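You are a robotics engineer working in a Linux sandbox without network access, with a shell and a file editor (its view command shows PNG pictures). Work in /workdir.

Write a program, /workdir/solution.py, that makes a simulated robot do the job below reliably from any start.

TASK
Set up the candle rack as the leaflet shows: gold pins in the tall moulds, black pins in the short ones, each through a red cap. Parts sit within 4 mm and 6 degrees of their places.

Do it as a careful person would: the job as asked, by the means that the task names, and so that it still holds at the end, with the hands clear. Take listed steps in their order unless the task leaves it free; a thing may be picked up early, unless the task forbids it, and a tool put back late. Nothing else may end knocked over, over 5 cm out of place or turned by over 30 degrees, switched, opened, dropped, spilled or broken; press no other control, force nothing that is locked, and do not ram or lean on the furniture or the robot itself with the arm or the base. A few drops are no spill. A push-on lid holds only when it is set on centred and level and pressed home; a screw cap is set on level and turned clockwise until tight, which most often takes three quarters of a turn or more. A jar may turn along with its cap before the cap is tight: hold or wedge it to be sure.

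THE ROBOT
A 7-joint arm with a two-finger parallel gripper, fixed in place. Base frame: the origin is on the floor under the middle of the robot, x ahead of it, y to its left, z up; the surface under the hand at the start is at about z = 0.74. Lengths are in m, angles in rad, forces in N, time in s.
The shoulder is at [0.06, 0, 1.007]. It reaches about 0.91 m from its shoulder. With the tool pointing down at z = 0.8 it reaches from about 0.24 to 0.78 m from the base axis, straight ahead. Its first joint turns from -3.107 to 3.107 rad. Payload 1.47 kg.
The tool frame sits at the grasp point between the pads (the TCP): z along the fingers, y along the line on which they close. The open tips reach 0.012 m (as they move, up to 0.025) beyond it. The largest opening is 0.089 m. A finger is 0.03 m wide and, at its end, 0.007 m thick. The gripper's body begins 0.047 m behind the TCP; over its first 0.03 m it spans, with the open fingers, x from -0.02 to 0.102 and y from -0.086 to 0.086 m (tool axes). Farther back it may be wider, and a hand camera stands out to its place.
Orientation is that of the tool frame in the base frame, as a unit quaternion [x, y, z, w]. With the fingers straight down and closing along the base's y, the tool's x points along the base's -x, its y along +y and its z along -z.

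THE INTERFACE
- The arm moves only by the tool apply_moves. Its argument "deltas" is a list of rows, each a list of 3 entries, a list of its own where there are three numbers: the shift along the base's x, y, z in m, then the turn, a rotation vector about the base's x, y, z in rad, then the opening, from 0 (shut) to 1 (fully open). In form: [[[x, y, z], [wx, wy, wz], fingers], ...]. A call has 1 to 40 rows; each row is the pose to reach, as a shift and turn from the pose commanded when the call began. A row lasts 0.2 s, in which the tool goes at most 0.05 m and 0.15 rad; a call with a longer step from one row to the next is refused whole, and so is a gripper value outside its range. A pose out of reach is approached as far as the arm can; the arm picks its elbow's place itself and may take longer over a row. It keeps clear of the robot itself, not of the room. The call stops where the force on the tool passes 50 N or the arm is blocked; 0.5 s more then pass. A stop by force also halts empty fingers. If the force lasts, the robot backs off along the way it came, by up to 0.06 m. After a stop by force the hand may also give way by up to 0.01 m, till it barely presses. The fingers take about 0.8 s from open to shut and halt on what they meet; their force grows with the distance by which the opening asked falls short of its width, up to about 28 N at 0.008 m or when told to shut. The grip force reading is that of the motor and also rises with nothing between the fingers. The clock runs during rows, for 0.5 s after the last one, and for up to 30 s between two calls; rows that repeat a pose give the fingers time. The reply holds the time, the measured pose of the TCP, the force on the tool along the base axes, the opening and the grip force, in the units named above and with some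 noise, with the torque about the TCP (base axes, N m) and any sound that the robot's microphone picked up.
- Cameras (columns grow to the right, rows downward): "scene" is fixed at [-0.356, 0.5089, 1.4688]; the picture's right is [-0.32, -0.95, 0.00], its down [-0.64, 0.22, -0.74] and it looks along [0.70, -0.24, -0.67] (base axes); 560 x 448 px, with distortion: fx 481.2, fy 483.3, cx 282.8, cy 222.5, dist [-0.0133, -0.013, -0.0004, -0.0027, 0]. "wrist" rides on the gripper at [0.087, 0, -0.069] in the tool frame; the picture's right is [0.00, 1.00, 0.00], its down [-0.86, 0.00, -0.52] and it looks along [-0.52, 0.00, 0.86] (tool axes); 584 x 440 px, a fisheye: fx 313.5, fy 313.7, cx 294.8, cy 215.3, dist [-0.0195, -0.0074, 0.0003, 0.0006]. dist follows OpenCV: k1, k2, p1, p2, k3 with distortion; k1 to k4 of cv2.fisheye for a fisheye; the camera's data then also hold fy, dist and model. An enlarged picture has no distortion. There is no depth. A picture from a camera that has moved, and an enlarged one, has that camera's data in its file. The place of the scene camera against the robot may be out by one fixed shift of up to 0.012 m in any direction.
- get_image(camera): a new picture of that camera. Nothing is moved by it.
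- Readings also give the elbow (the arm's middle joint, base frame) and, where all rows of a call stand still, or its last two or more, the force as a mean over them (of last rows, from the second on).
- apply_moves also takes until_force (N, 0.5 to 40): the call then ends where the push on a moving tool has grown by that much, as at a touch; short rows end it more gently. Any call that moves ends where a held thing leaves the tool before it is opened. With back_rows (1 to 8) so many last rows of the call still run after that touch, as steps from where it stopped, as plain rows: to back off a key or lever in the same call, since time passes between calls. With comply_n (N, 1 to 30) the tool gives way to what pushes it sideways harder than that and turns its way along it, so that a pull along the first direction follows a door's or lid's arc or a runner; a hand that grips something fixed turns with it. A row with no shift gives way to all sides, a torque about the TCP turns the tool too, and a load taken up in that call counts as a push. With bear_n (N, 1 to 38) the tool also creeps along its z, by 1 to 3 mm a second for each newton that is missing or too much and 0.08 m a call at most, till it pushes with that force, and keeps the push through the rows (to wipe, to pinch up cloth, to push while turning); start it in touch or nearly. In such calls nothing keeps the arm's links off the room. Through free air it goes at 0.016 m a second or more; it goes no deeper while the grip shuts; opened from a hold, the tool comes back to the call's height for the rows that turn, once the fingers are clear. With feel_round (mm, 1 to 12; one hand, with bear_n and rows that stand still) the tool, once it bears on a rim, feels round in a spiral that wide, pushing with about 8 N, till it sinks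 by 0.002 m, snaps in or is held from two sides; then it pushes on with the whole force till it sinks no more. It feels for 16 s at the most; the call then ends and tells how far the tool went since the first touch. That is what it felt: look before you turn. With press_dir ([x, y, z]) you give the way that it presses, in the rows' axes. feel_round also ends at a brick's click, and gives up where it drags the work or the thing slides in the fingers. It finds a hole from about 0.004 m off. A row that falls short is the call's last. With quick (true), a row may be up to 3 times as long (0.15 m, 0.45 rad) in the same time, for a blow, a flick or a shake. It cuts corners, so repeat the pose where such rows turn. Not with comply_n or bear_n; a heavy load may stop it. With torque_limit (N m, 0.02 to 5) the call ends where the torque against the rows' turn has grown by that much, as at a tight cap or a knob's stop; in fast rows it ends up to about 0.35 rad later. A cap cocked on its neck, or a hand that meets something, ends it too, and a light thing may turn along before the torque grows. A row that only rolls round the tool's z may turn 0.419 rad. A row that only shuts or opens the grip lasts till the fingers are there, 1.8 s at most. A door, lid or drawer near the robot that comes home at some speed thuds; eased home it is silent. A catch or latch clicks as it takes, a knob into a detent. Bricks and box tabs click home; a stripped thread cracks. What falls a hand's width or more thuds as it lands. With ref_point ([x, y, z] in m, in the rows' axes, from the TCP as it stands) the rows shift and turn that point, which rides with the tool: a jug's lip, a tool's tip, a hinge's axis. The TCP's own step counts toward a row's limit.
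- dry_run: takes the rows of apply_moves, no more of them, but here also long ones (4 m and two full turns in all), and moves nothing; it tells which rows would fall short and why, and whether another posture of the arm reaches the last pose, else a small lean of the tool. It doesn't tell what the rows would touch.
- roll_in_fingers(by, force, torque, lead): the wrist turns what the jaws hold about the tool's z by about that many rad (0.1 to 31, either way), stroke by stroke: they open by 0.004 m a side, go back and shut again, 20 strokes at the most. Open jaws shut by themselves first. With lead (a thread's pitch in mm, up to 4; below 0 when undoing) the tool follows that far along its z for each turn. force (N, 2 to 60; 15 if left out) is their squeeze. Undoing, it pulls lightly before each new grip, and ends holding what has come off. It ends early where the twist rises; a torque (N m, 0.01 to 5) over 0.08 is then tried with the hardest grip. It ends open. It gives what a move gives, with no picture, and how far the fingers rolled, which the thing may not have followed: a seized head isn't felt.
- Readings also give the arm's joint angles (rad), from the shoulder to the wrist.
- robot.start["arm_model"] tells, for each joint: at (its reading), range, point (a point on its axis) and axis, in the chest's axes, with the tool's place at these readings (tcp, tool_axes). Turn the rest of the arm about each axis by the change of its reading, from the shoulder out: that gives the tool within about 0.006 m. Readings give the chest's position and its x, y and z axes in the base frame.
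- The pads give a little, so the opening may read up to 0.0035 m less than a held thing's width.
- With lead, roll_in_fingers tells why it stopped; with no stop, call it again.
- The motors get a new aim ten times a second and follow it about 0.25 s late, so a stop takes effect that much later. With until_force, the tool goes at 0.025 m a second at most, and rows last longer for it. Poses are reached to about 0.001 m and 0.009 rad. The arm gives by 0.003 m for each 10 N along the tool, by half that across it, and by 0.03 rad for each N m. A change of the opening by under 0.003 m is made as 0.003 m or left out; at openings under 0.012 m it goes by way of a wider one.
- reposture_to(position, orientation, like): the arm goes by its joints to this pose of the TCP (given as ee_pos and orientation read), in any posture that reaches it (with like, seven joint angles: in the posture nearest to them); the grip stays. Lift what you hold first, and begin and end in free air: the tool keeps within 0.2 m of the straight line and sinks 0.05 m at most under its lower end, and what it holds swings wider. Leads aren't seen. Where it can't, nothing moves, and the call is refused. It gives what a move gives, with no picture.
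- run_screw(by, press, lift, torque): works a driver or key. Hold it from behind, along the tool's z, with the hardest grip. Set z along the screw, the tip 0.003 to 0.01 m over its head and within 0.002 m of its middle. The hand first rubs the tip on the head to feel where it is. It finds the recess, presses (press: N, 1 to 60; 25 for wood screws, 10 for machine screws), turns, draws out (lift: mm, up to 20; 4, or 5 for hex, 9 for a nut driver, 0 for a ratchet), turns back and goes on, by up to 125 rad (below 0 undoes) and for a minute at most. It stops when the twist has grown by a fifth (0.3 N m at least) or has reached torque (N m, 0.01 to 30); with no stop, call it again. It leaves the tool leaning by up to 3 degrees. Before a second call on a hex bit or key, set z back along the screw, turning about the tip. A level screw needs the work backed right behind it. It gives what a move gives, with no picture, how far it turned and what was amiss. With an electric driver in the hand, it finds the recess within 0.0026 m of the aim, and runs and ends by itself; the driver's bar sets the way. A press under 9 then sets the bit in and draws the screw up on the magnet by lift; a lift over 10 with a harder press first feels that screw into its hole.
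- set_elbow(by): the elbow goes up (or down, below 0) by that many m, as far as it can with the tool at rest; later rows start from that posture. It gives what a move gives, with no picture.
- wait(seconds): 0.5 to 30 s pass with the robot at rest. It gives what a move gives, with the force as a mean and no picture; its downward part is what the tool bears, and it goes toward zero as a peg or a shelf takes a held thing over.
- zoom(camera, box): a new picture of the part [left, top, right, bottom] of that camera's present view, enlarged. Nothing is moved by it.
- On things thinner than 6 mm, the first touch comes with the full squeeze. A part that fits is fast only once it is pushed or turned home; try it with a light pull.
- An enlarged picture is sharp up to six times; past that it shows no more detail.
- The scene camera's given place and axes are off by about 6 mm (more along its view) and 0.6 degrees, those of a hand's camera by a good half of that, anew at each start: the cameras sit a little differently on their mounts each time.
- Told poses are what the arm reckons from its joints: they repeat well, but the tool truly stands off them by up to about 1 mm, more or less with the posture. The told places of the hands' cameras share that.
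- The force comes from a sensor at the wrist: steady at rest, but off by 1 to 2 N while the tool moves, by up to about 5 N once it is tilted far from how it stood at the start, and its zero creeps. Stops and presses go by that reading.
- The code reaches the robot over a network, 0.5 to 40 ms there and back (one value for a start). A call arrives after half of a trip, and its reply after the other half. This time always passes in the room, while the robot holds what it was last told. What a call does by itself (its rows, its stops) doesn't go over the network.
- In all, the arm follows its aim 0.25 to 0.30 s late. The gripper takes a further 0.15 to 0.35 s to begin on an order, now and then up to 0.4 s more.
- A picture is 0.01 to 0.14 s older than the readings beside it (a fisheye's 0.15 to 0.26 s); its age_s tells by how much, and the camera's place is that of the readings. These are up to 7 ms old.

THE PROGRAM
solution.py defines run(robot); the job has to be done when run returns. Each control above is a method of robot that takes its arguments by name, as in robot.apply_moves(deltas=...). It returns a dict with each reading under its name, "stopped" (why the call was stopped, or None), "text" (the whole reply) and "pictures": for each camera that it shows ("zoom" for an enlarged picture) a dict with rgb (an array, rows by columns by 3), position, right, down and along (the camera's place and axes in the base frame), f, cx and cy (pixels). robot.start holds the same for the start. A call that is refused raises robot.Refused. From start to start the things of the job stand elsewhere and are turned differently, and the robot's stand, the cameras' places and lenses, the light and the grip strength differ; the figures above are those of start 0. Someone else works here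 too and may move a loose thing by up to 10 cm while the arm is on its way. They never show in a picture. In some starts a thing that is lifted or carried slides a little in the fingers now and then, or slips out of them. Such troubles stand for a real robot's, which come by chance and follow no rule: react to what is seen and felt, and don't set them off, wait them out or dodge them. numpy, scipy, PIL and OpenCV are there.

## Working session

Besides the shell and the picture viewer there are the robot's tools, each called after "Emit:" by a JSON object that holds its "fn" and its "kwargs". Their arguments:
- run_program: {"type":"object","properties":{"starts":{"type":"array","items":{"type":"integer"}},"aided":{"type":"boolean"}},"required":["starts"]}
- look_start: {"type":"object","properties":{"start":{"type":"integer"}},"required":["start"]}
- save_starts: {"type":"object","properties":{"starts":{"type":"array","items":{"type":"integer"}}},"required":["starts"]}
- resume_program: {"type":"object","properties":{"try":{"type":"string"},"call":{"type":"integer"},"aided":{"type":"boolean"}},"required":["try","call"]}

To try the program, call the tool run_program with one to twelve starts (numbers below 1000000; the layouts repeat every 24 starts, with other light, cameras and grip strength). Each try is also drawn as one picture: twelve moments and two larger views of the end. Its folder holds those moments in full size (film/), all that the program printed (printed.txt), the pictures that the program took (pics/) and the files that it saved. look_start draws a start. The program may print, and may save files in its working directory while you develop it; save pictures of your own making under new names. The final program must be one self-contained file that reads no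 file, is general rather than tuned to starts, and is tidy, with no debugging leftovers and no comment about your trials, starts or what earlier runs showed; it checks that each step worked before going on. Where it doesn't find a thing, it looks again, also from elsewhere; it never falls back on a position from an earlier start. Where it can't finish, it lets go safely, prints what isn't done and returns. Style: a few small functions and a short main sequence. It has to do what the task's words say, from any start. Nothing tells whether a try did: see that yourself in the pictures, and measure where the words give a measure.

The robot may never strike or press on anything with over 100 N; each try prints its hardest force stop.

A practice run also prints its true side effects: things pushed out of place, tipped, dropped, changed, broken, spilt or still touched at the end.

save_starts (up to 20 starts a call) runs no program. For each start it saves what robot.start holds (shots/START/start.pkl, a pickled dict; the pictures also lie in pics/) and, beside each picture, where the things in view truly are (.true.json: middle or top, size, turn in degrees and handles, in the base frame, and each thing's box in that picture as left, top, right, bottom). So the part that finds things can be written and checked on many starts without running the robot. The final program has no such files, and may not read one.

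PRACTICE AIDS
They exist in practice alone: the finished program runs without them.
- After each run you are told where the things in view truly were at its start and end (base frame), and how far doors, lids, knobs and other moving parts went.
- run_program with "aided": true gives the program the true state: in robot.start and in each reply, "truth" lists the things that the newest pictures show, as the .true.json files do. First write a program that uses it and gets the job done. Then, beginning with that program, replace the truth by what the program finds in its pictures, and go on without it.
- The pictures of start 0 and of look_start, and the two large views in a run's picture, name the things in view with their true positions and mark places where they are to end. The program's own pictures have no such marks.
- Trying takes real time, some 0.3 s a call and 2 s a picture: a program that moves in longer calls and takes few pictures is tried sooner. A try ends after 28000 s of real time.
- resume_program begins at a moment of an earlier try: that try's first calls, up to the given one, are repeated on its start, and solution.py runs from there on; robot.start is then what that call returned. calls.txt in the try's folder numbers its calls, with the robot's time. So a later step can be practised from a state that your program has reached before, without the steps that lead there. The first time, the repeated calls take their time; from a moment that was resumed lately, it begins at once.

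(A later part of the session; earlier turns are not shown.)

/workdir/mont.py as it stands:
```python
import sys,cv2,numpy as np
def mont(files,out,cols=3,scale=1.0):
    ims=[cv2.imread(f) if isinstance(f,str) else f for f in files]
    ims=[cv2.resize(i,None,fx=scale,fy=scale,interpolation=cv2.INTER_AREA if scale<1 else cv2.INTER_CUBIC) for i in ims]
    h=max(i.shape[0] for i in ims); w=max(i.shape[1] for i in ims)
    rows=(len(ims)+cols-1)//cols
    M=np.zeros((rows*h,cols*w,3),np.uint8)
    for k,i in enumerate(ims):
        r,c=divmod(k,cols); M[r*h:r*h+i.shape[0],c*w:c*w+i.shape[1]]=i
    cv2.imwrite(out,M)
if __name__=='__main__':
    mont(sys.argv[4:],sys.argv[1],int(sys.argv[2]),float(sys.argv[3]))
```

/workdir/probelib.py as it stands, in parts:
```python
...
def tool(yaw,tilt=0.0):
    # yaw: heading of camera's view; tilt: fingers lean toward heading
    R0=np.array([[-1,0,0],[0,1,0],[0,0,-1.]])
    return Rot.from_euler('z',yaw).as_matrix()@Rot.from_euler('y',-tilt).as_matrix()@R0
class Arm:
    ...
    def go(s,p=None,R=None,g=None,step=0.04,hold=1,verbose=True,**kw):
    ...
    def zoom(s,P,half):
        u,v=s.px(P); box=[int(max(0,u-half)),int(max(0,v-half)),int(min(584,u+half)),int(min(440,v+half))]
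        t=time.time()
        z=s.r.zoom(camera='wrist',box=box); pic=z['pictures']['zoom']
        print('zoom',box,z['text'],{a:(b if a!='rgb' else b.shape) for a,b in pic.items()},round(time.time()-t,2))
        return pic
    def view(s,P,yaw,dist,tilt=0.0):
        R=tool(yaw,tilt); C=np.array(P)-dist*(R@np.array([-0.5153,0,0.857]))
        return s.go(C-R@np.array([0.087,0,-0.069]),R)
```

View /workdir/m.png

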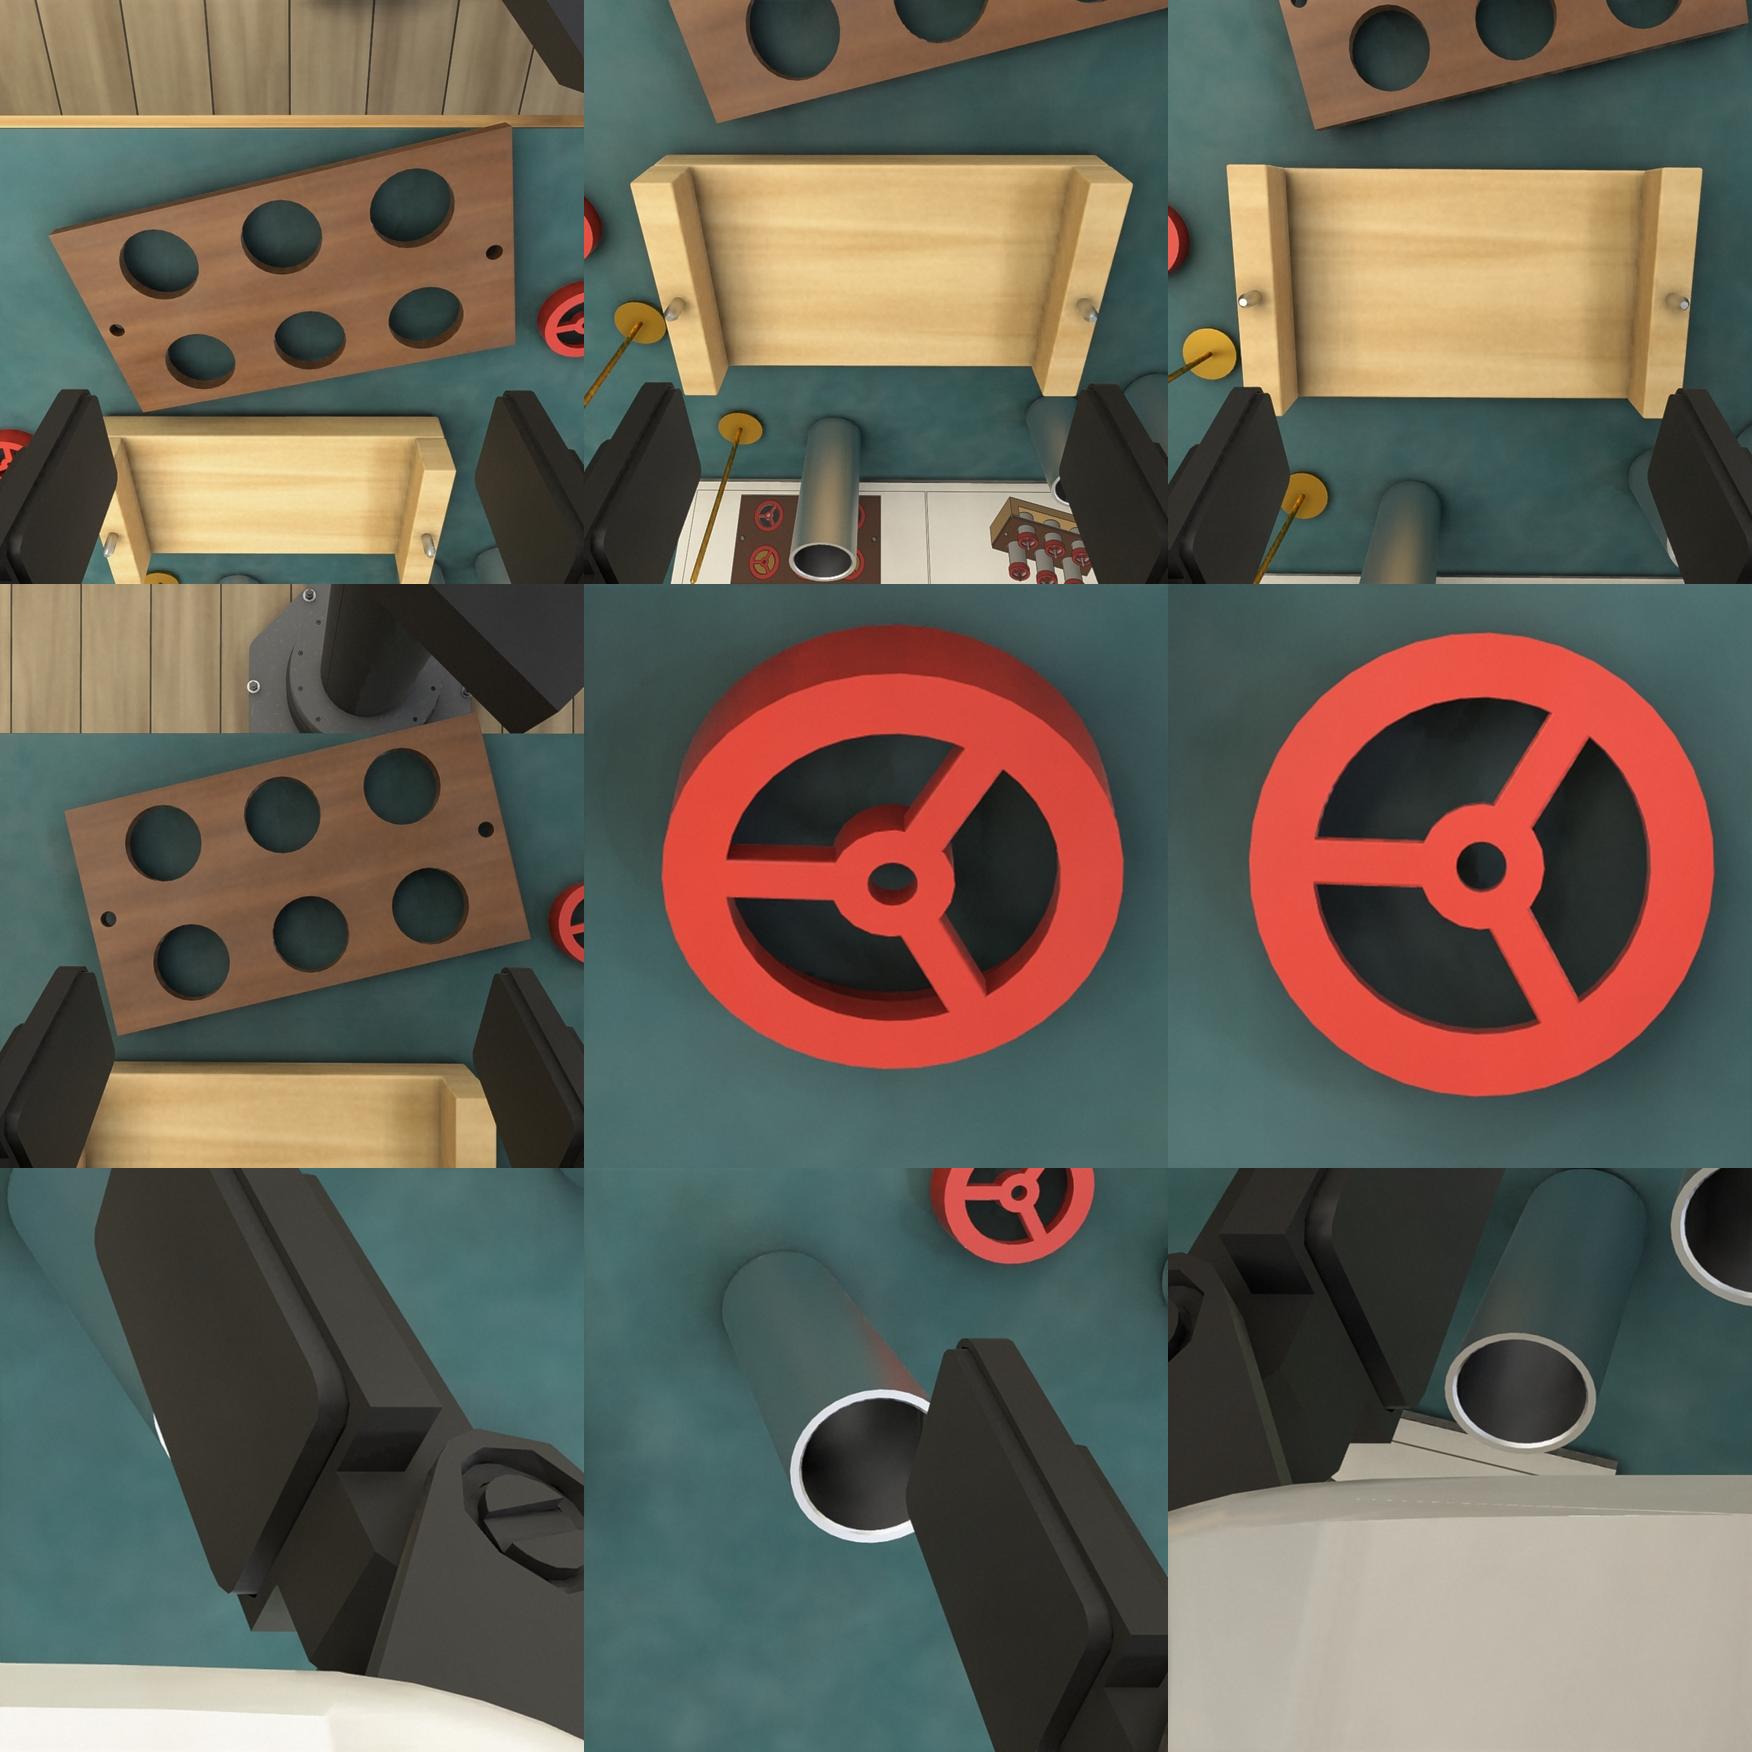

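View /workdir/m2.png

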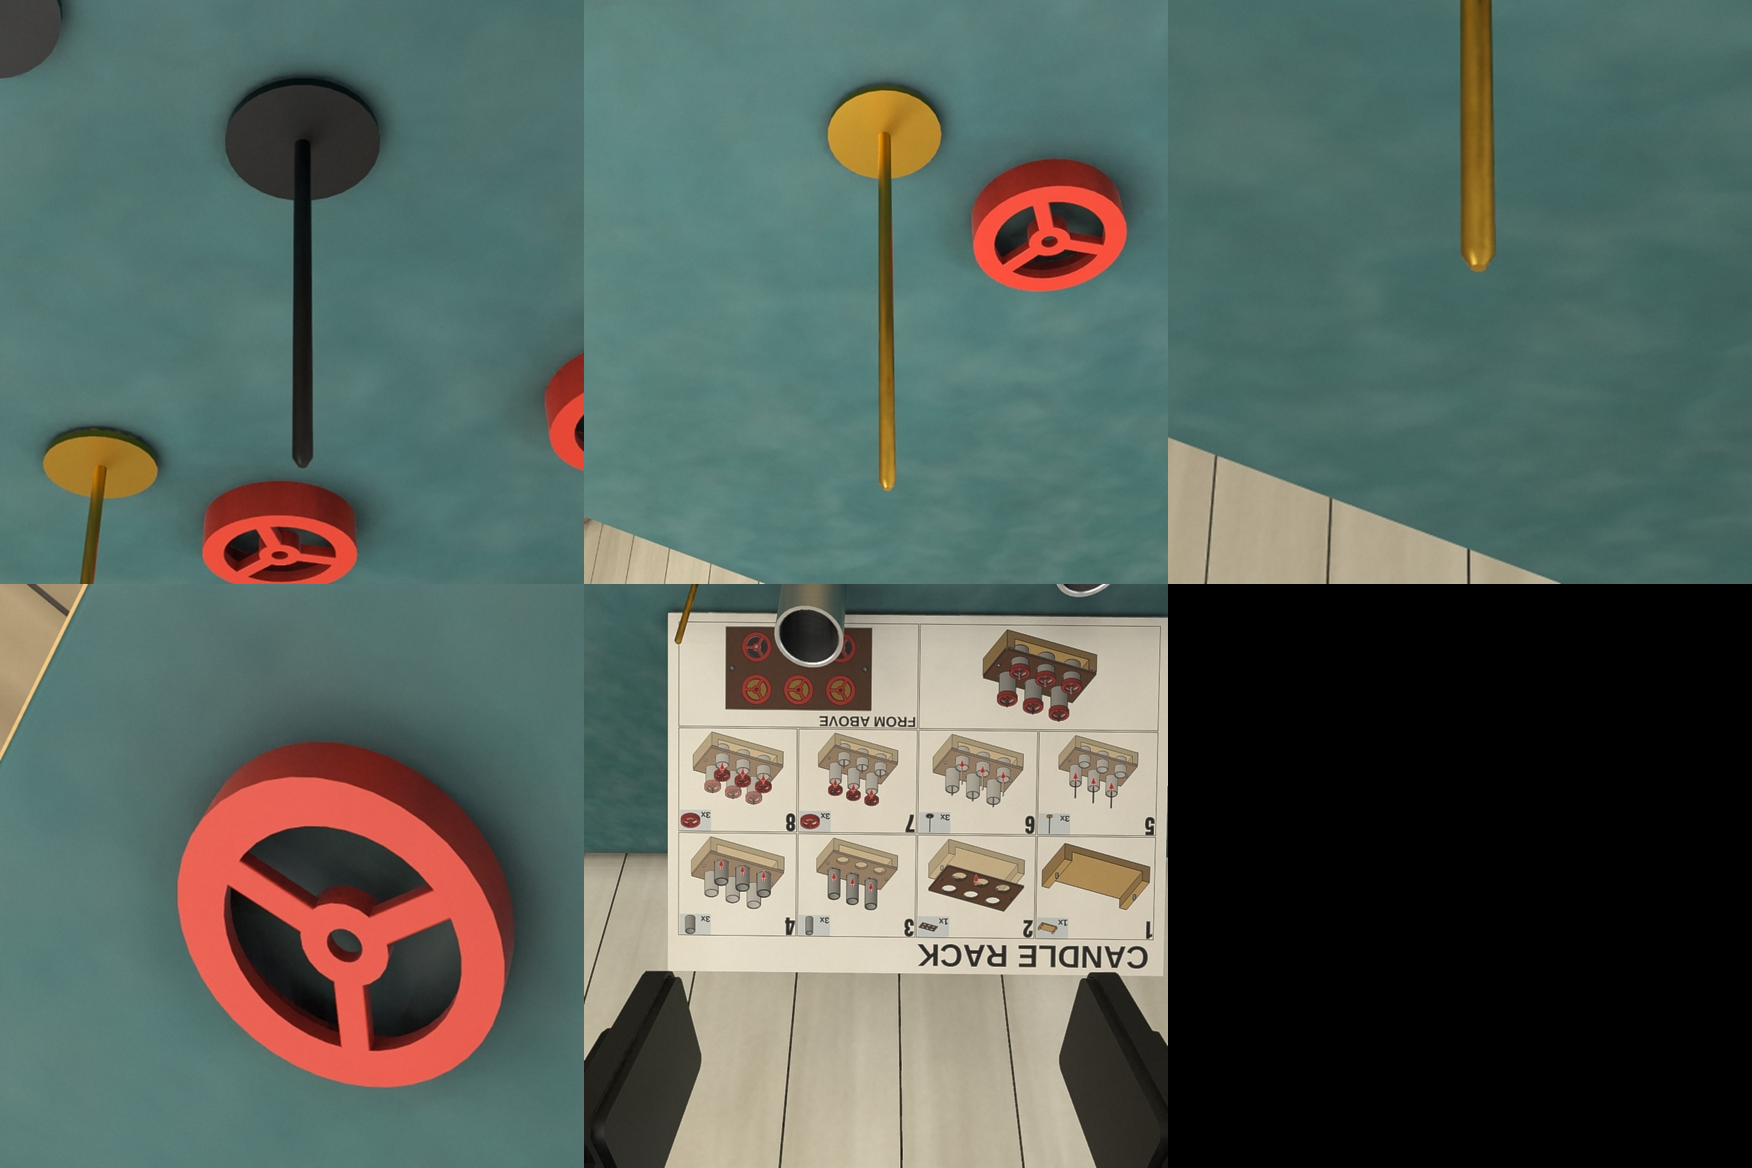

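```bash
cd /workdir; cat probelib.py > solution.py; cat >> solution.py <<'E'
def szoom(robot,P,half):
    c=robot.start['pictures']['scene']; v=np.array(P)-c['position']
    u=c['cx']+c['f']*(v@c['right'])/(v@c['along']); w=c['cy']+c['f']*(v@c['down'])/(v@c['along'])
    robot.zoom(camera='scene',box=[int(max(0,u-half*1.25)),int(max(0,w-half)),int(min(560,u+half*1.25)),int(min(448,w+half))])
def run(robot):
    a=Arm(robot)
    R=tool(np.radians(45+180))
    print(robot.dry_run(deltas=[[[0.6,0,-0.2],[0,0,0],1]]))
    r=robot.reposture_to(position=[0.33,0.25,1.0],orientation=list(Rot.from_matrix(R).as_quat()),like=[0.75,-0.4,0,2.0,0,1.4,0]); print(r['text']); a.last=r
    # precision
    cmd=np.array([0.33,0.25,1.0])
    rng=np.random.default_rng(0)
    for k in range(14):
        d=rng.normal(size=3)*(0.0005 if k<8 else 0.012)
        r=robot.apply_moves(deltas=[[list(d),[0,0,0],1]]*3); cmd=cmd+d
        print(np.round(d*1000,2),np.round((np.array(r['ee_pos'])-cmd)*1000,2),np.round(Rot.from_matrix(Rot.from_quat(r['orientation']).as_matrix()@R.T).as_rotvec(),4),r['joint angles'])
    r=robot.wait(seconds=2); print(np.round((np.array(r['ee_pos'])-cmd)*1000,2)); a.last=r
    # plate and rack views
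    for yaw,dist,tilt in [(225,0.33,0),(135,0.33,0),(315,0.33,0),(225,0.22,0),(225,0.3,-25),(100,0.28,0),(350,0.28,0)]:
        if yaw==350 or yaw==315: a.view([0.356,0.171,0.763],np.radians(225),0.3)
        a.view([0.356,0.171,0.763],np.radians(yaw),dist,np.radians(tilt)); print(a.last['joint angles'])
        a.last=robot.wait(seconds=0.5)
        a.zoom([0.356,0.171,0.763],150)
    for yaw,dist,tilt in [(225,0.3,0),(135,0.3,0),(225,0.3,-25)]:
        a.view([0.506,0.293,0.79],np.radians(yaw),dist,np.radians(tilt)); print(a.last['joint angles'])
        a.last=robot.wait(seconds=0.5)
        a.zoom([0.506,0.293,0.79],140)
        a.zoom([0.506+0.083,0.293-0.083,0.80],45)
    # gripper from the side
    a.go([0.2,0.35,1.1],tool(np.radians(225)))
    for yaw,g in [(160,1),(160,0.55),(160,0.0),(250,1.0)]:
        a.go([0.1,0.38,1.1],tool(np.radians(yaw),0),g=g,hold=6)
        szoom(robot,a.p+[0,0,0.06],90)
        robot.get_image(camera='wrist')
    # finger tips against the table
    a.go([0.30,0.37,0.95],tool(np.radians(200)),g=0.5)
    for g in [0.0,0.2,0.4,0.55,0.65,0.8]:
        a.go([0.345,0.335,0.785],tool(np.radians(225+25)),g=g,hold=6)
        a.go([0.345,0.335,0.745],step=0.002,until_force=3)
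        print('TOUCH',g,a.last['width'],a.p,robot.wait(seconds=0.5)['force'])
        a.go(a.p+[0,0,0.02])
    a.go(a.p+[0,0,0.2])
E
```

```text
(no output)
```

Emit:
{"fn": "run_program", "kwargs": {"starts": [0]}}

```text
start 0: the program ran to its end; ended at 122 s after 91 calls; force stops 0; side effects: none; picture: runs/005_start0/film.png
truly, at the start (base frame, m): candle rack middle [0.506, 0.293, 0.775], turned -45.0 degrees; hole plate middle [0.356, 0.171, 0.758], turned -31.0 degrees; tall candle mould middle [0.205, 0.489, 0.795], turned -135.0 degrees; long wick pin middle [0.663, 0.207, 0.805], turned -157.0 degrees; centring cap middle [0.114, 0.483, 0.746], turned -147.0 degrees; tall candle mould middle [0.65, 0.384, 0.795], turned -141.0 degrees; long wick pin middle [0.697, 0.322, 0.805], turned 81.0 degrees; centring cap middle [0.157, 0.637, 0.746], turned -41.0 degrees; tall candle mould middle [0.328, 0.486, 0.795], turned -162.0 degrees; long wick pin middle [0.668, -0.034, 0.805], turned -139.0 degrees; centring cap middle [0.244, 0.326, 0.746], turned -32.0 degrees; short candle mould middle [0.505, 0.492, 0.776], turned -160.0 degrees; short wick pin middle [0.531, 0.029, 0.786], turned -147.0 degrees; centring cap middle [0.585, -0.113, 0.746], turned 111.0 degrees; short candle mould middle [0.438, 0.529, 0.776], turned -65.0 degrees; short wick pin middle [0.494, -0.04, 0.786], turned -10.0 degrees
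truly, at the end (base frame, m): candle rack middle [0.533, 0.282, 0.775], turned -43.0 degrees; hole plate middle [0.356, 0.171, 0.758], turned -31.0 degrees; tall candle mould middle [0.205, 0.489, 0.795], turned -135.0 degrees; long wick pin middle [0.663, 0.207, 0.805], turned -157.0 degrees; centring cap middle [0.114, 0.483, 0.746], turned -147.0 degrees; tall candle mould middle [0.65, 0.384, 0.795], turned -141.0 degrees; long wick pin middle [0.697, 0.322, 0.805], turned 81.0 degrees; centring cap middle [0.157, 0.637, 0.746], turned -41.0 degrees; tall candle mould middle [0.328, 0.486, 0.795], turned -162.0 degrees; long wick pin middle [0.668, -0.034, 0.805], turned -139.0 degrees; centring cap middle [0.244, 0.326, 0.746], turned -32.0 degrees; short candle mould middle [0.505, 0.492, 0.776], turned -160.0 degrees; short wick pin middle [0.531, 0.029, 0.786], turned -147.0 degrees; centring cap middle [0.585, -0.113, 0.746], turned 111.0 degrees; short candle mould middle [0.438, 0.529, 0.776], turned -65.0 degrees; short wick pin middle [0.494, -0.04, 0.786], turned -10.0 degrees
45] err [ 0.2 -0.2  0.4] [0. 0. 0.] t 100.2 F [-0.1, -0.1, 0.5] w 0.0176 0.0 None [] 0.42
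go [0.345 0.335 0.785] err [-1.3  1.   0.2] [ 0.0007 -0.0044  0.0009] t 102.2 F [-3.3, 1.2, 2.4] w 0.0352 0.0 None [] 0.85
go [0.345 0.335 0.745] err [-1.7  0.8 39.2] [-0.0011  0.0016 -0.    ] t 103.2 F [-1.8, 1.6, -0.8] w 0.0352 0.0 stopped in row 2: the force on the tool changed by as much as was asked; the commanded pose now lies on the row's line, as far along as the tool got [] 0.47
TOUCH 0.4 0.0352 [0.3433 0.3358 0.7842] [-3.2, 1.7, -0.2]
go [0.3433 0.3358 0.8042] err [ 1.3 -1.2  0. ] [ 0.0005  0.0028 -0.0028] t 105.2 F [-1.2, 0.4, -0.6] w 0.0356 0.1 None [] 0.5
go [0.345 0.335 0.785] err [-2.4  1.8  0.8] [-0.0033 -0.0023  0.0037] t 107.2 F [-5.8, 0.6, 2.0] w 0.0476 0.1 None [] 0.9
go [0.345 0.335 0.745] err [-2.   2.1 39.7] [0.0016 0.0012 0.    ] t 108.1 F [-2.4, 1.3, -0.1] w 0.048 0.1 stopped in row 2: the force on the tool changed by as much as was asked; the commanded pose now lies on the row's line, as far along as the tool got [] 0.46
TOUCH 0.55 0.048 [0.343  0.3371 0.7847] [-4.0, 1.8, 0.5]
go [0.343  0.3371 0.8047] err [ 1.5 -1.4  0.9] [ 0.0016  0.0011 -0.0028] t 110.1 F [-1.9, 0.7, -0.7] w 0.048 0.1 None [] 0.84
go [0.345 0.335 0.785] err [-0.4  0.9  0.3] [-0.0016 -0.0011  0.0037] t 112.1 F [-4.7, 1.7, 1.5] w 0.0572 0.2 None [] 1.0
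go [0.345 0.335 0.745] err [-0.4  0.8 38.4] [ 0.0005  0.0028 -0.    ] t 113.2 F [-3.0, 1.0, -0.8] w 0.0576 0.0 stopped in row 3: the force on the tool changed by as much as was asked; the commanded pose now lies on the row's line, as far along as the tool got [] 0.56
TOUCH 0.65 0.0576 [0.3446 0.3358 0.7834] [-2.8, 1.6, -0.9]
go [0.3446 0.3358 0.8034] err [ 0.8 -1.1  0.8] [ 0.0028 -0.0005 -0.    ] t 115.2 F [-1.7, 1.0, -0.4] w 0.0576 0.1 None [] 0.44
go [0.345 0.335 0.785] err [-1.3  1.8  2.2] [-0.0005 -0.0028  0.0009] t 117.2 F [-4.6, 2.2, 3.0] w 0.0704 0.1 None [] 1.08
go [0.345 0.335 0.745] err [-1.6  1.7 40.9] [-0.001  -0.0056  0.0028] t 118.3 F [-4.9, 2.4, 1.2] w 0.07 0.0 stopped in row 3: the force on the tool changed by as much as was asked; the commanded pose now lies on the row's line, as far along as the tool got [] 0.37
TOUCH 0.8 0.07 [0.3434 0.3367 0.7859] [-5.0, 2.1, 1.8]
go [0.3434 0.3367 0.8059] err [ 2.7 -2.2  0.2] [ 0.0017  0.0011 -0.0056] t 120.3 F [-0.1, 0.1, 0.4] w 0.0708 0.0 None [] 0.4
go [0.3461 0.3345 1.0061] err [-0.6  0.3  0.6] [0.0016 0.0011 0.0028] t 122.1 F [0.1, 0.2, 0.2] w 0.0708 0.0 None [] 0.55
```

```bash
cd /workdir; cut -c1-230 runs/005_start0/printed.txt | grep -v '^zoom' | head -80; ls runs/005_start0/pics/*.png | wc -l; python3 mont.py m.png 4 0.85 $(ls runs/005_start0/pics/*.png | tail -n 8)
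```

```text
{'stopped': None, 'text': 'would fall short: row 1 (row 1: the arm is stretched; short by 0.191 m and 0.0 rad; no clear posture reaches the last pose from here)', 'would fall short': 'row 1 (row 1: the arm is stretched; short by 0
t: 3.5
ee_pos: [0.3299, 0.2501, 0.9997]
orientation: [0.924, 0.383, 0.0, 0.002]
force: [0.0, 0.0, 0.0]
wrist_torque: [0.0, 0.0, 0.0]
width: 0.0888
finger_force: 0.0
joint angles: [0.714, -0.363, 0.031, 2.307, 0.007, 1.199, -0.047]
elbow: [0.0171, -0.0352, 1.3]
chest position: [-0.0001, 0.0001, 1.0071]
chest axes: [[1.0, 0.0, 0.0], [0.0, 1.0, 0.0], [0.0, 0.0, 1.0]]
[ 0.06 -0.07  0.32] [-0.16 -0.03 -0.62] [-0.0037 -0.0015  0.0031] [0.714, -0.363, 0.031, 2.307, 0.007, 1.199, -0.047]
[ 0.05 -0.27  0.18] [-0.52  0.23  0.4 ] [-0.0037 -0.0015  0.0031] [0.714, -0.363, 0.031, 2.306, 0.007, 1.203, -0.047]
[ 0.65  0.47 -0.35] [ 0.13 -0.14 -0.25] [-0.0037 -0.0015  0.0031] [0.714, -0.361, 0.03, 2.306, 0.007, 1.199, -0.049]
[-0.63 -0.31  0.02] [ 0.77  0.17 -0.27] [-0.0037 -0.0015  0.0031] [0.714, -0.361, 0.03, 2.306, 0.007, 1.199, -0.049]
[-1.16 -0.11 -0.62] [ 0.43 -0.52  0.45] [-0.0037 -0.0015  0.0031] [0.714, -0.367, 0.031, 2.309, 0.007, 1.199, -0.049]
[-0.37 -0.27 -0.16] [-0.11  0.05 -0.39] [-0.0037 -0.0015  0.0031] [0.714, -0.368, 0.033, 2.313, 0.009, 1.197, -0.047]
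[ 0.21  0.52 -0.06] [-0.31 -0.47 -0.32] [-0.0037 -0.0015  0.0031] [0.714, -0.367, 0.033, 2.313, 0.009, 1.197, -0.047]
[ 0.68 -0.33  0.18] [ 0.1  -0.44 -0.2 ] [-0.0037 -0.0015  0.0031] [0.714, -0.365, 0.031, 2.313, 0.007, 1.197, -0.049]
[10.84  1.13 -8.92] [ 0.26 -0.06 -0.38] [-0.0037 -0.0015  0.0005] [0.707, -0.328, 0.023, 2.304, 0.003, 1.166, -0.061]
[-11.06  -5.49   2.64] [-0.38  0.43 -0.62] [-0.0037 -0.0015  0.0031] [0.709, -0.372, 0.03, 2.335, 0.007, 1.18, -0.054]
[-12.12  -2.51  -1.91] [-0.36  0.24  0.09] [-0.0037 -0.0015  0.0031] [0.714, -0.408, 0.04, 2.37, 0.012, 1.182, -0.042]
[6.49 2.58 4.26] [-0.25  0.26  0.23] [-0.0037 -0.0015  0.0005] [0.71, -0.387, 0.037, 2.34, 0.01, 1.19, -0.047]
[-7.85 -1.56  9.41] [-0.3   0.02 -0.48] [-0.0037 -0.0015  0.0031] [0.714, -0.417, 0.044, 2.337, 0.014, 1.222, -0.04]
[ 17.92 -15.11  18.17] [ 0.37 -0.47 -0.15] [-0.0037 -0.0015  0.0005] [0.689, -0.412, 0.005, 2.281, -0.002, 1.274, -0.093]
[ 0.27 -0.37 -0.25]
go [0.4147 0.2297 0.9768] err [-0.12 -0.42 -0.01] [ 0.0026 -0.0011 -0.004 ] t 23.8 F [-0.3, -0.1, 0.0] w 0.0888 0.1 None [] 0.44
[0.639, -0.162, -0.063, 2.189, -0.009, 1.115, -0.201]
go [0.4147 0.1123 0.9768] err [0.28 0.62 0.19] [ 0.0011 -0.0026 -0.0005] t 28.0 F [0.1, -0.1, -0.2] w 0.0888 0.1 None [] 0.85
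[0.384, -0.337, -0.07, 2.351, -0.024, 1.124, 1.114]
go [0.4038 0.2188 0.9511] err [-0.39 -0.49 -0.  ] [-0.0034  0.0029  0.0023] t 32.3 F [-0.2, -0.7, -0.1] w 0.0888 0.1 None [] 0.91
go [0.2973 0.2297 0.9768] err [ 0.12  0.48 -0.51] [ 0.0018 -0.0008 -0.0031] t 35.5 F [0.2, 0.0, 0.2] w 0.0888 0.0 None [] 0.9
[0.956, -0.492, -0.164, 2.471, -0.084, 1.157, -1.506]
go [0.3746 0.1896 0.8825] err [-0.54 -0.14 -0.54] [0.0029 0.0034 0.0031] t 39.7 F [0.0, 0.2, 0.2] w 0.0888 0.1 None [] 0.85
[0.611, -0.222, -0.07, 2.538, -0.014, 0.827, -0.237]
go [0.3431 0.1581 0.962 ] err [ 0.8  -0.5   0.66] [-0.0005 -0.0024 -0.0016] t 42.3 F [0.5, -0.2, 0.2] w 0.0888 0.2 None [] 0.53
[0.6, -0.862, -0.173, 2.885, 0.003, 0.693, -0.326]
go [0.3659 0.1146 0.934 ] err [-0.75  0.61 -0.36] [-0.0015  0.0013 -0.0004] t 47.4 F [0.1, 0.0, 0.4] w 0.0888 0.0 None [] 1.33
[-0.073, -0.497, 0.403, 2.573, 0.216, 1.044, 1.571]
go [0.4038 0.2188 0.9511] err [ 0.21 -0.09 -0.2 ] [-0.0004  0.0063 -0.0084] t 52.4 F [0.3, -0.3, 0.2] w 0.0888 0.0 None [] 1.0
go [0.2996 0.1809 0.934 ] err [ 0.41 -0.45  0.14] [ 0.004  -0.0003  0.0023] t 56.4 F [0.1, -0.2, 0.1] w 0.0888 0.1 None [] 1.45
[0.681, -0.565, -0.035, 2.651, -0.019, 1.052, -2.307]
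go [0.5538 0.3408 0.9781] err [-0.29  0.01  0.5 ] [-0.0048 -0.0041  0.0005] t 61.4 F [0.4, 0.0, 0.1] w 0.0888 0.0 None [] 1.27
[0.586, 0.443, 0.026, 1.419, -0.019, 1.278, -0.171]
go [0.5538 0.2452 0.9781] err [ 0.61 -0.31 -0.3 ] [ 0.0011 -0.0026  0.0014] t 65.7 F [0.3, 0.1, -0.1] w 0.0888 0.0 None [] 0.95
[0.634, 0.269, -0.197, 1.677, 0.056, 1.197, 1.204]
go [0.4931 0.2801 0.989 ] err [-0.6  -0.   -0.34] [ 0.0021 -0.0034 -0.0014] t 70.0 F [0.4, -0.2, 0.2] w 0.0888 0.1 None [] 0.99
[0.684, -0.127, -0.133, 2.278, 0.154, 0.567, -0.347]
go [0.2  0.35 1.1 ] err [-0.6  0.   0.6] [0.0014 0.0071 0.0023] t 73.6 F [0.1, 0.1, 0.1] w 0.0888 0.1 None [] 0.75
go [0.1  0.38 1.1 ] err [0.4 0.2 0. ] [-0.0007 -0.0039 -0.0026] t 77.2 F [0.2, -0.1, 0.2] w 0.0888 0.1 None [] 0.92
go [0.1  0.38 1.1 ] err [0.4 0.2 0. ] [-0.0007 -0.0039 -0.0026] t 79.3 F [0.2, -0.2, 0.3] w 0.0488 0.1 None [] 0.56
go [0.1  0.38 1.1 ] err [-0.7  0.2  0. ] [0.0034 0.0075 0.0033] t 81.3 F [0.0, 0.0, 0.3] w 0.0 19.7 None [] 0.67
go [0.1  0.38 1.1 ] err [ 0.2 -0.2  0.3] [-0.0005 -0.0028 -0.0063] t 85.5 F [0.3, 0.1, 0.2] w 0.0884 0.1 None [] 1.1
go [0.3  0.37 0.95] err [ 0.7  0.  -0.1] [-0.0039 -0.0007  0.0069] t 87.8 F [0.0, -0.3, 0.3] w 0.0448 0.0 None [] 0.66
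go [0.345 0.335 0.785] err [-0.7 -0.3 -0.3] [0.     0.     0.0009] t 91.0 F [0.2, 0.0, 0.1] w 0.0 20.1 None [] 1.04
go [0.345 0.335 0.745] err [-0.8  0.2 27.7] [-0.0016 -0.0011  0.    ] t 93.2 F [-0.4, 0.1, 0.4] w 0.0 20.5 stopped in row 9: the force on the tool changed by as much as was asked; the commanded pose now lies on the row's line, as 
TOUCH 0.0 0.0 [0.3442 0.3352 0.7727] [0.3, -0.4, 0.3]
go [0.3442 0.3352 0.7927] err [0.  0.2 0.3] [ 0.0016  0.0011 -0.    ] t 95.2 F [0.3, 0.1, 0.4] w 0.0 20.1 None [] 0.33
go [0.345 0.335 0.785] err [-3.2  1.3  0.4] [-0.0016 -0.0011  0.0064] t 97.2 F [-6.4, 0.7, 3.6] w 0.0168 0.0 None [] 0.61
go [0.345 0.335 0.745] err [-3.1  1.6 39.5] [0. 0. 0.] t 98.2 F [-0.7, -0.1, -0.2] w 0.0176 0.2 stopped in row 3: the force on the tool changed by as much as was asked; the commanded pose now lies on the row's line, as far along a
TOUCH 0.2 0.0176 [0.3419 0.3366 0.7845] [-1.1, 0.1, -0.5]
go [0.3419 0.3366 0.8045] err [ 0.2 -0.2  0.4] [0. 0. 0.] t 100.2 F [-0.1, -0.1, 0.5] w 0.0176 0.0 None [] 0.42
go [0.345 0.335 0.785] err [-1.3  1.   0.2] [ 0.0007 -0.0044  0.0009] t 102.2 F [-3.3, 1.2, 2.4] w 0.0352 0.0 None [] 0.85
go [0.345 0.335 0.745] err [-1.7  0.8 39.2] [-0.0011  0.0016 -0.    ] t 103.2 F [-1.8, 1.6, -0.8] w 0.0352 0.0 stopped in row 2: the force on the tool changed by as much as was asked; the commanded pose now lies on the row's line,
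TOUCH 0.4 0.0352 [0.3433 0.3358 0.7842] [-3.2, 1.7, -0.2]
go [0.3433 0.3358 0.8042] err [ 1.3 -1.2  0. ] [ 0.0005  0.0028 -0.0028] t 105.2 F [-1.2, 0.4, -0.6] w 0.0356 0.1 None [] 0.5
go [0.345 0.335 0.785] err [-2.4  1.8  0.8] [-0.0033 -0.0023  0.0037] t 107.2 F [-5.8, 0.6, 2.0] w 0.0476 0.1 None [] 0.9
go [0.345 0.335 0.745] err [-2.   2.1 39.7] [0.0016 0.0012 0.    ] t 108.1 F [-2.4, 1.3, -0.1] w 0.048 0.1 stopped in row 2: the force on the tool changed by as much as was asked; the commanded pose now lies on the row's line, as 
TOUCH 0.55 0.048 [0.343  0.3371 0.7847] [-4.0, 1.8, 0.5]
go [0.343  0.3371 0.8047] err [ 1.5 -1.4  0.9] [ 0.0016  0.0011 -0.0028] t 110.1 F [-1.9, 0.7, -0.7] w 0.048 0.1 None [] 0.84
go [0.345 0.335 0.785] err [-0.4  0.9  0.3] [-0.0016 -0.0011  0.0037] t 112.1 F [-4.7, 1.7, 1.5] w 0.0572 0.2 None [] 1.0
go [0.345 0.335 0.745] err [-0.4  0.8 38.4] [ 0.0005  0.0028 -0.    ] t 113.2 F [-3.0, 1.0, -0.8] w 0.0576 0.0 stopped in row 3: the force on the tool changed by as much as was asked; the commanded pose now lies on the row's line,
TOUCH 0.65 0.0576 [0.3446 0.3358 0.7834] [-2.8, 1.6, -0.9]
go [0.3446 0.3358 0.8034] err [ 0.8 -1.1  0.8] [ 0.0028 -0.0005 -0.    ] t 115.2 F [-1.7, 1.0, -0.4] w 0.0576 0.1 None [] 0.44
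go [0.345 0.335 0.785] err [-1.3  1.8  2.2] [-0.0005 -0.0028  0.0009] t 117.2 F [-4.6, 2.2, 3.0] w 0.0704 0.1 None [] 1.08
go [0.345 0.335 0.745] err [-1.6  1.7 40.9] [-0.001  -0.0056  0.0028] t 118.3 F [-4.9, 2.4, 1.2] w 0.07 0.0 stopped in row 3: the force on the tool changed by as much as was asked; the commanded pose now lies on the row's line, as
TOUCH 0.8 0.07 [0.3434 0.3367 0.7859] [-5.0, 2.1, 1.8]
go [0.3434 0.3367 0.8059] err [ 2.7 -2.2  0.2] [ 0.0017  0.0011 -0.0056] t 120.3 F [-0.1, 0.1, 0.4] w 0.0708 0.0 None [] 0.4
go [0.3461 0.3345 1.0061] err [-0.6  0.3  0.6] [0.0016 0.0011 0.0028] t 122.1 F [0.1, 0.2, 0.2] w 0.0708 0.0 None [] 0.55
23
```

View /workdir/runs/005_start0/film.png

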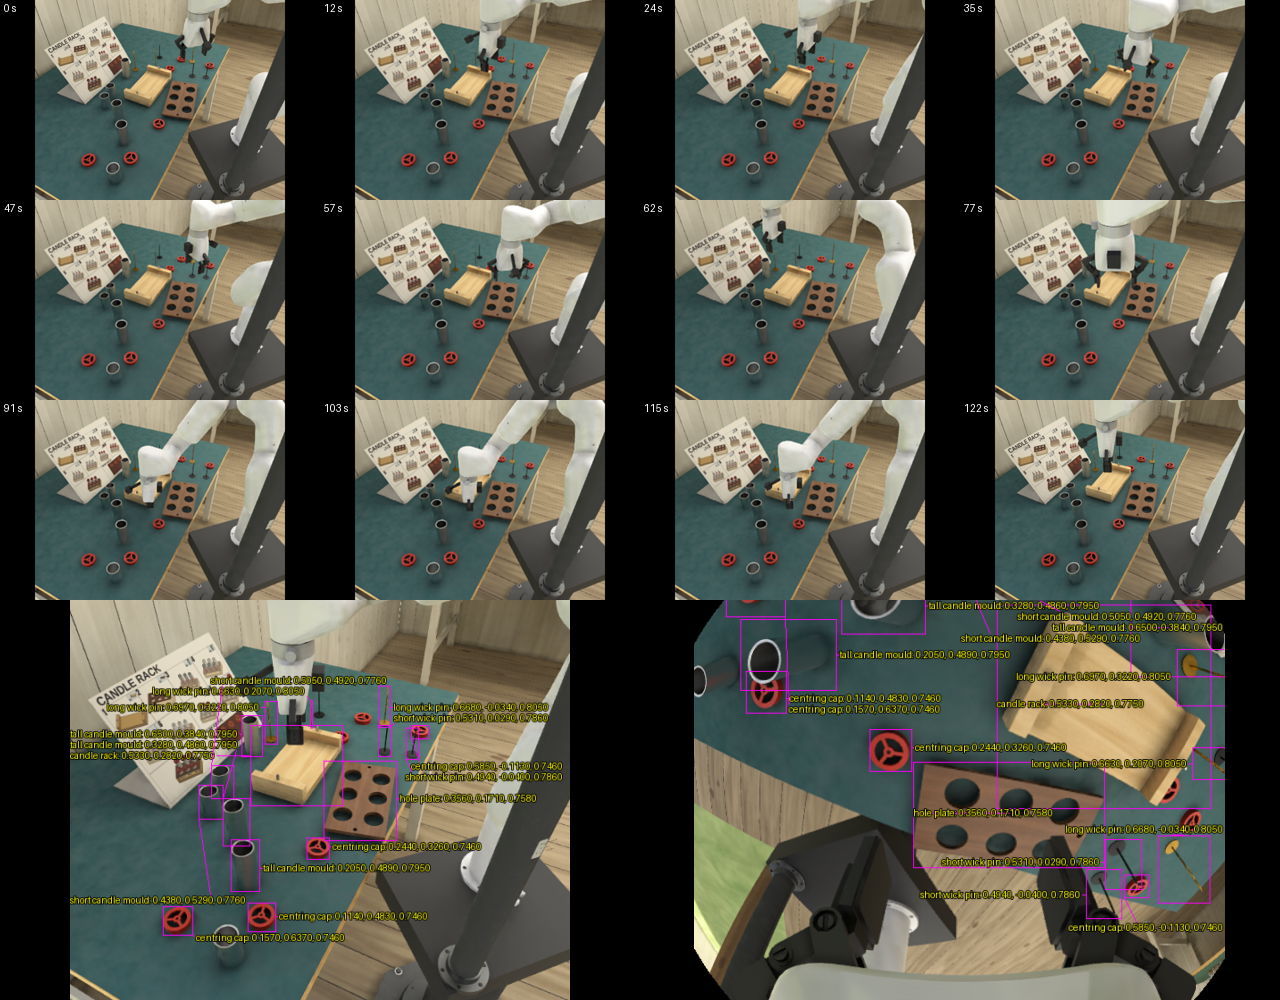

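View /workdir/m.png

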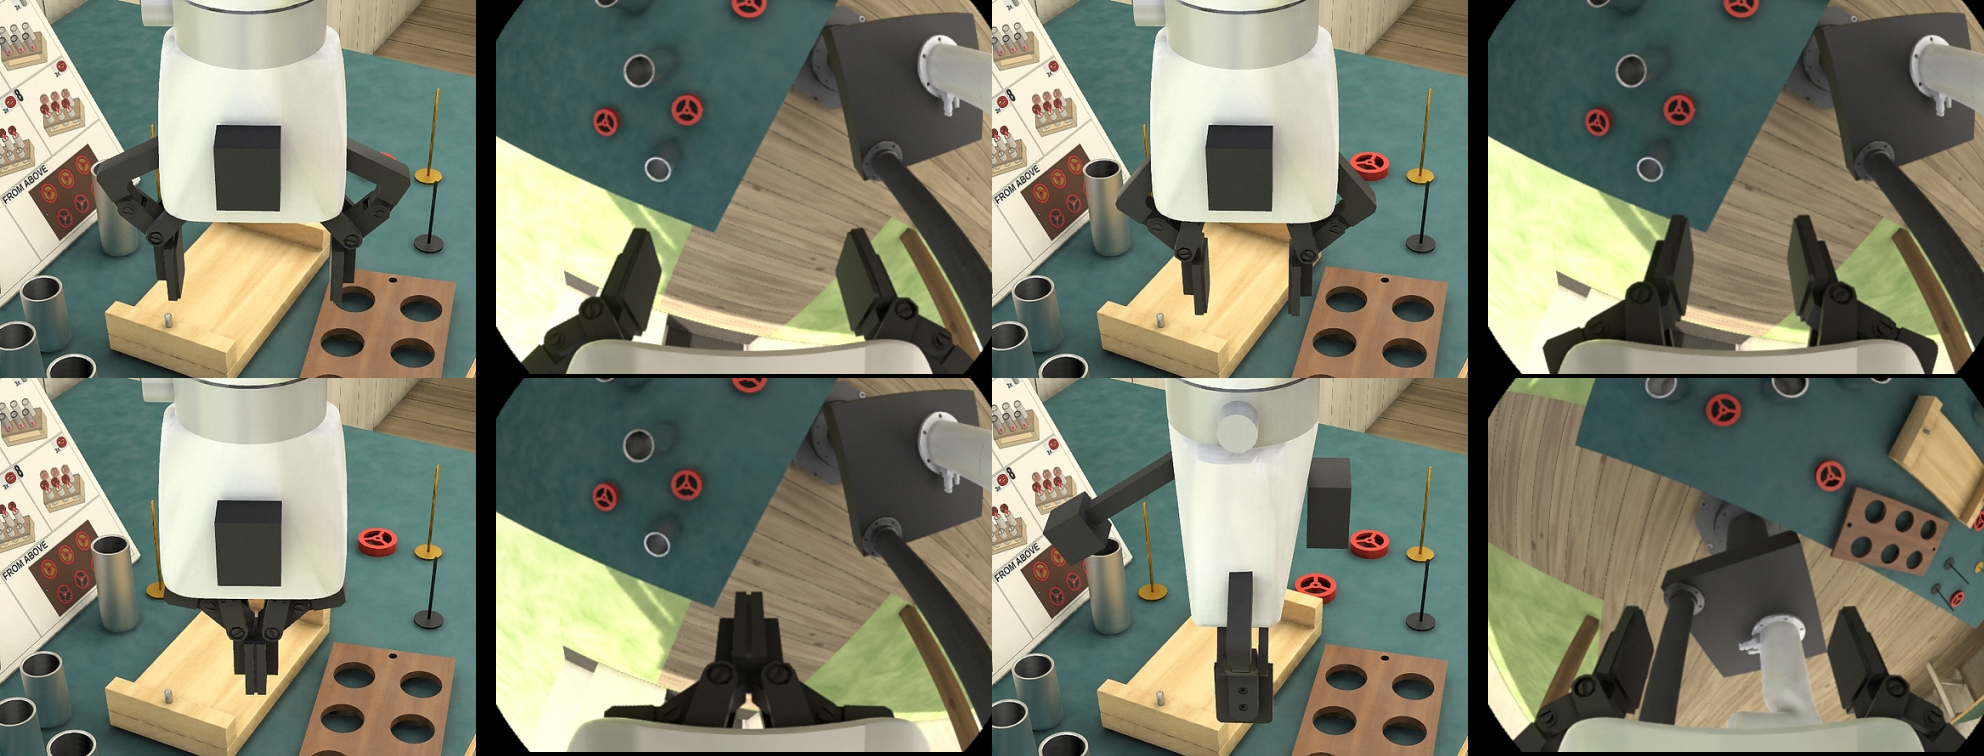

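```bash
cd /workdir; ls runs/005_start0/pics/*.png; cat runs/005_start0/pics/02*_zoom.json | head -c 600; python3 mont.py m.png 4 0.82 $(ls runs/005_start0/pics/*zoom.png | head -n 13)
```

```text
runs/005_start0/pics/000_scene.png
runs/005_start0/pics/000_wrist.png
runs/005_start0/pics/024_zoom.png
runs/005_start0/pics/028_zoom.png
runs/005_start0/pics/033_zoom.png
runs/005_start0/pics/037_zoom.png
runs/005_start0/pics/040_zoom.png
runs/005_start0/pics/044_zoom.png
runs/005_start0/pics/049_zoom.png
runs/005_start0/pics/054_zoom.png
runs/005_start0/pics/055_zoom.png
runs/005_start0/pics/058_zoom.png
runs/005_start0/pics/059_zoom.png
runs/005_start0/pics/063_zoom.png
runs/005_start0/pics/064_zoom.png
runs/005_start0/pics/068_zoom.png
runs/005_start0/pics/069_wrist.png
runs/005_start0/pics/071_zoom.png
runs/005_start0/pics/072_wrist.png
runs/005_start0/pics/074_zoom.png
runs/005_start0/pics/075_wrist.png
runs/005_start0/pics/078_zoom.png
runs/005_start0/pics/079_wrist.png
{"position": [0.4761, 0.2909, 1.0458], "right": [0.7051, -0.7091, -0.003], "down": [-0.6065, -0.6052, 0.5157], "along": [-0.3675, -0.3618, -0.8568], "f": 506.4, "cx": 291.3, "cy": 292.6, "age_s": 0.258}{"position": [0.4762, 0.052, 1.0455], "right": [-0.7064, -0.7078, -0.0027], "down": [-0.6061, 0.603, 0.5186], "along": [-0.3655, 0.368, -0.855], "f": 506.4, "cx": 291.3, "cy": 292.6, "age_s": 0.246}
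```

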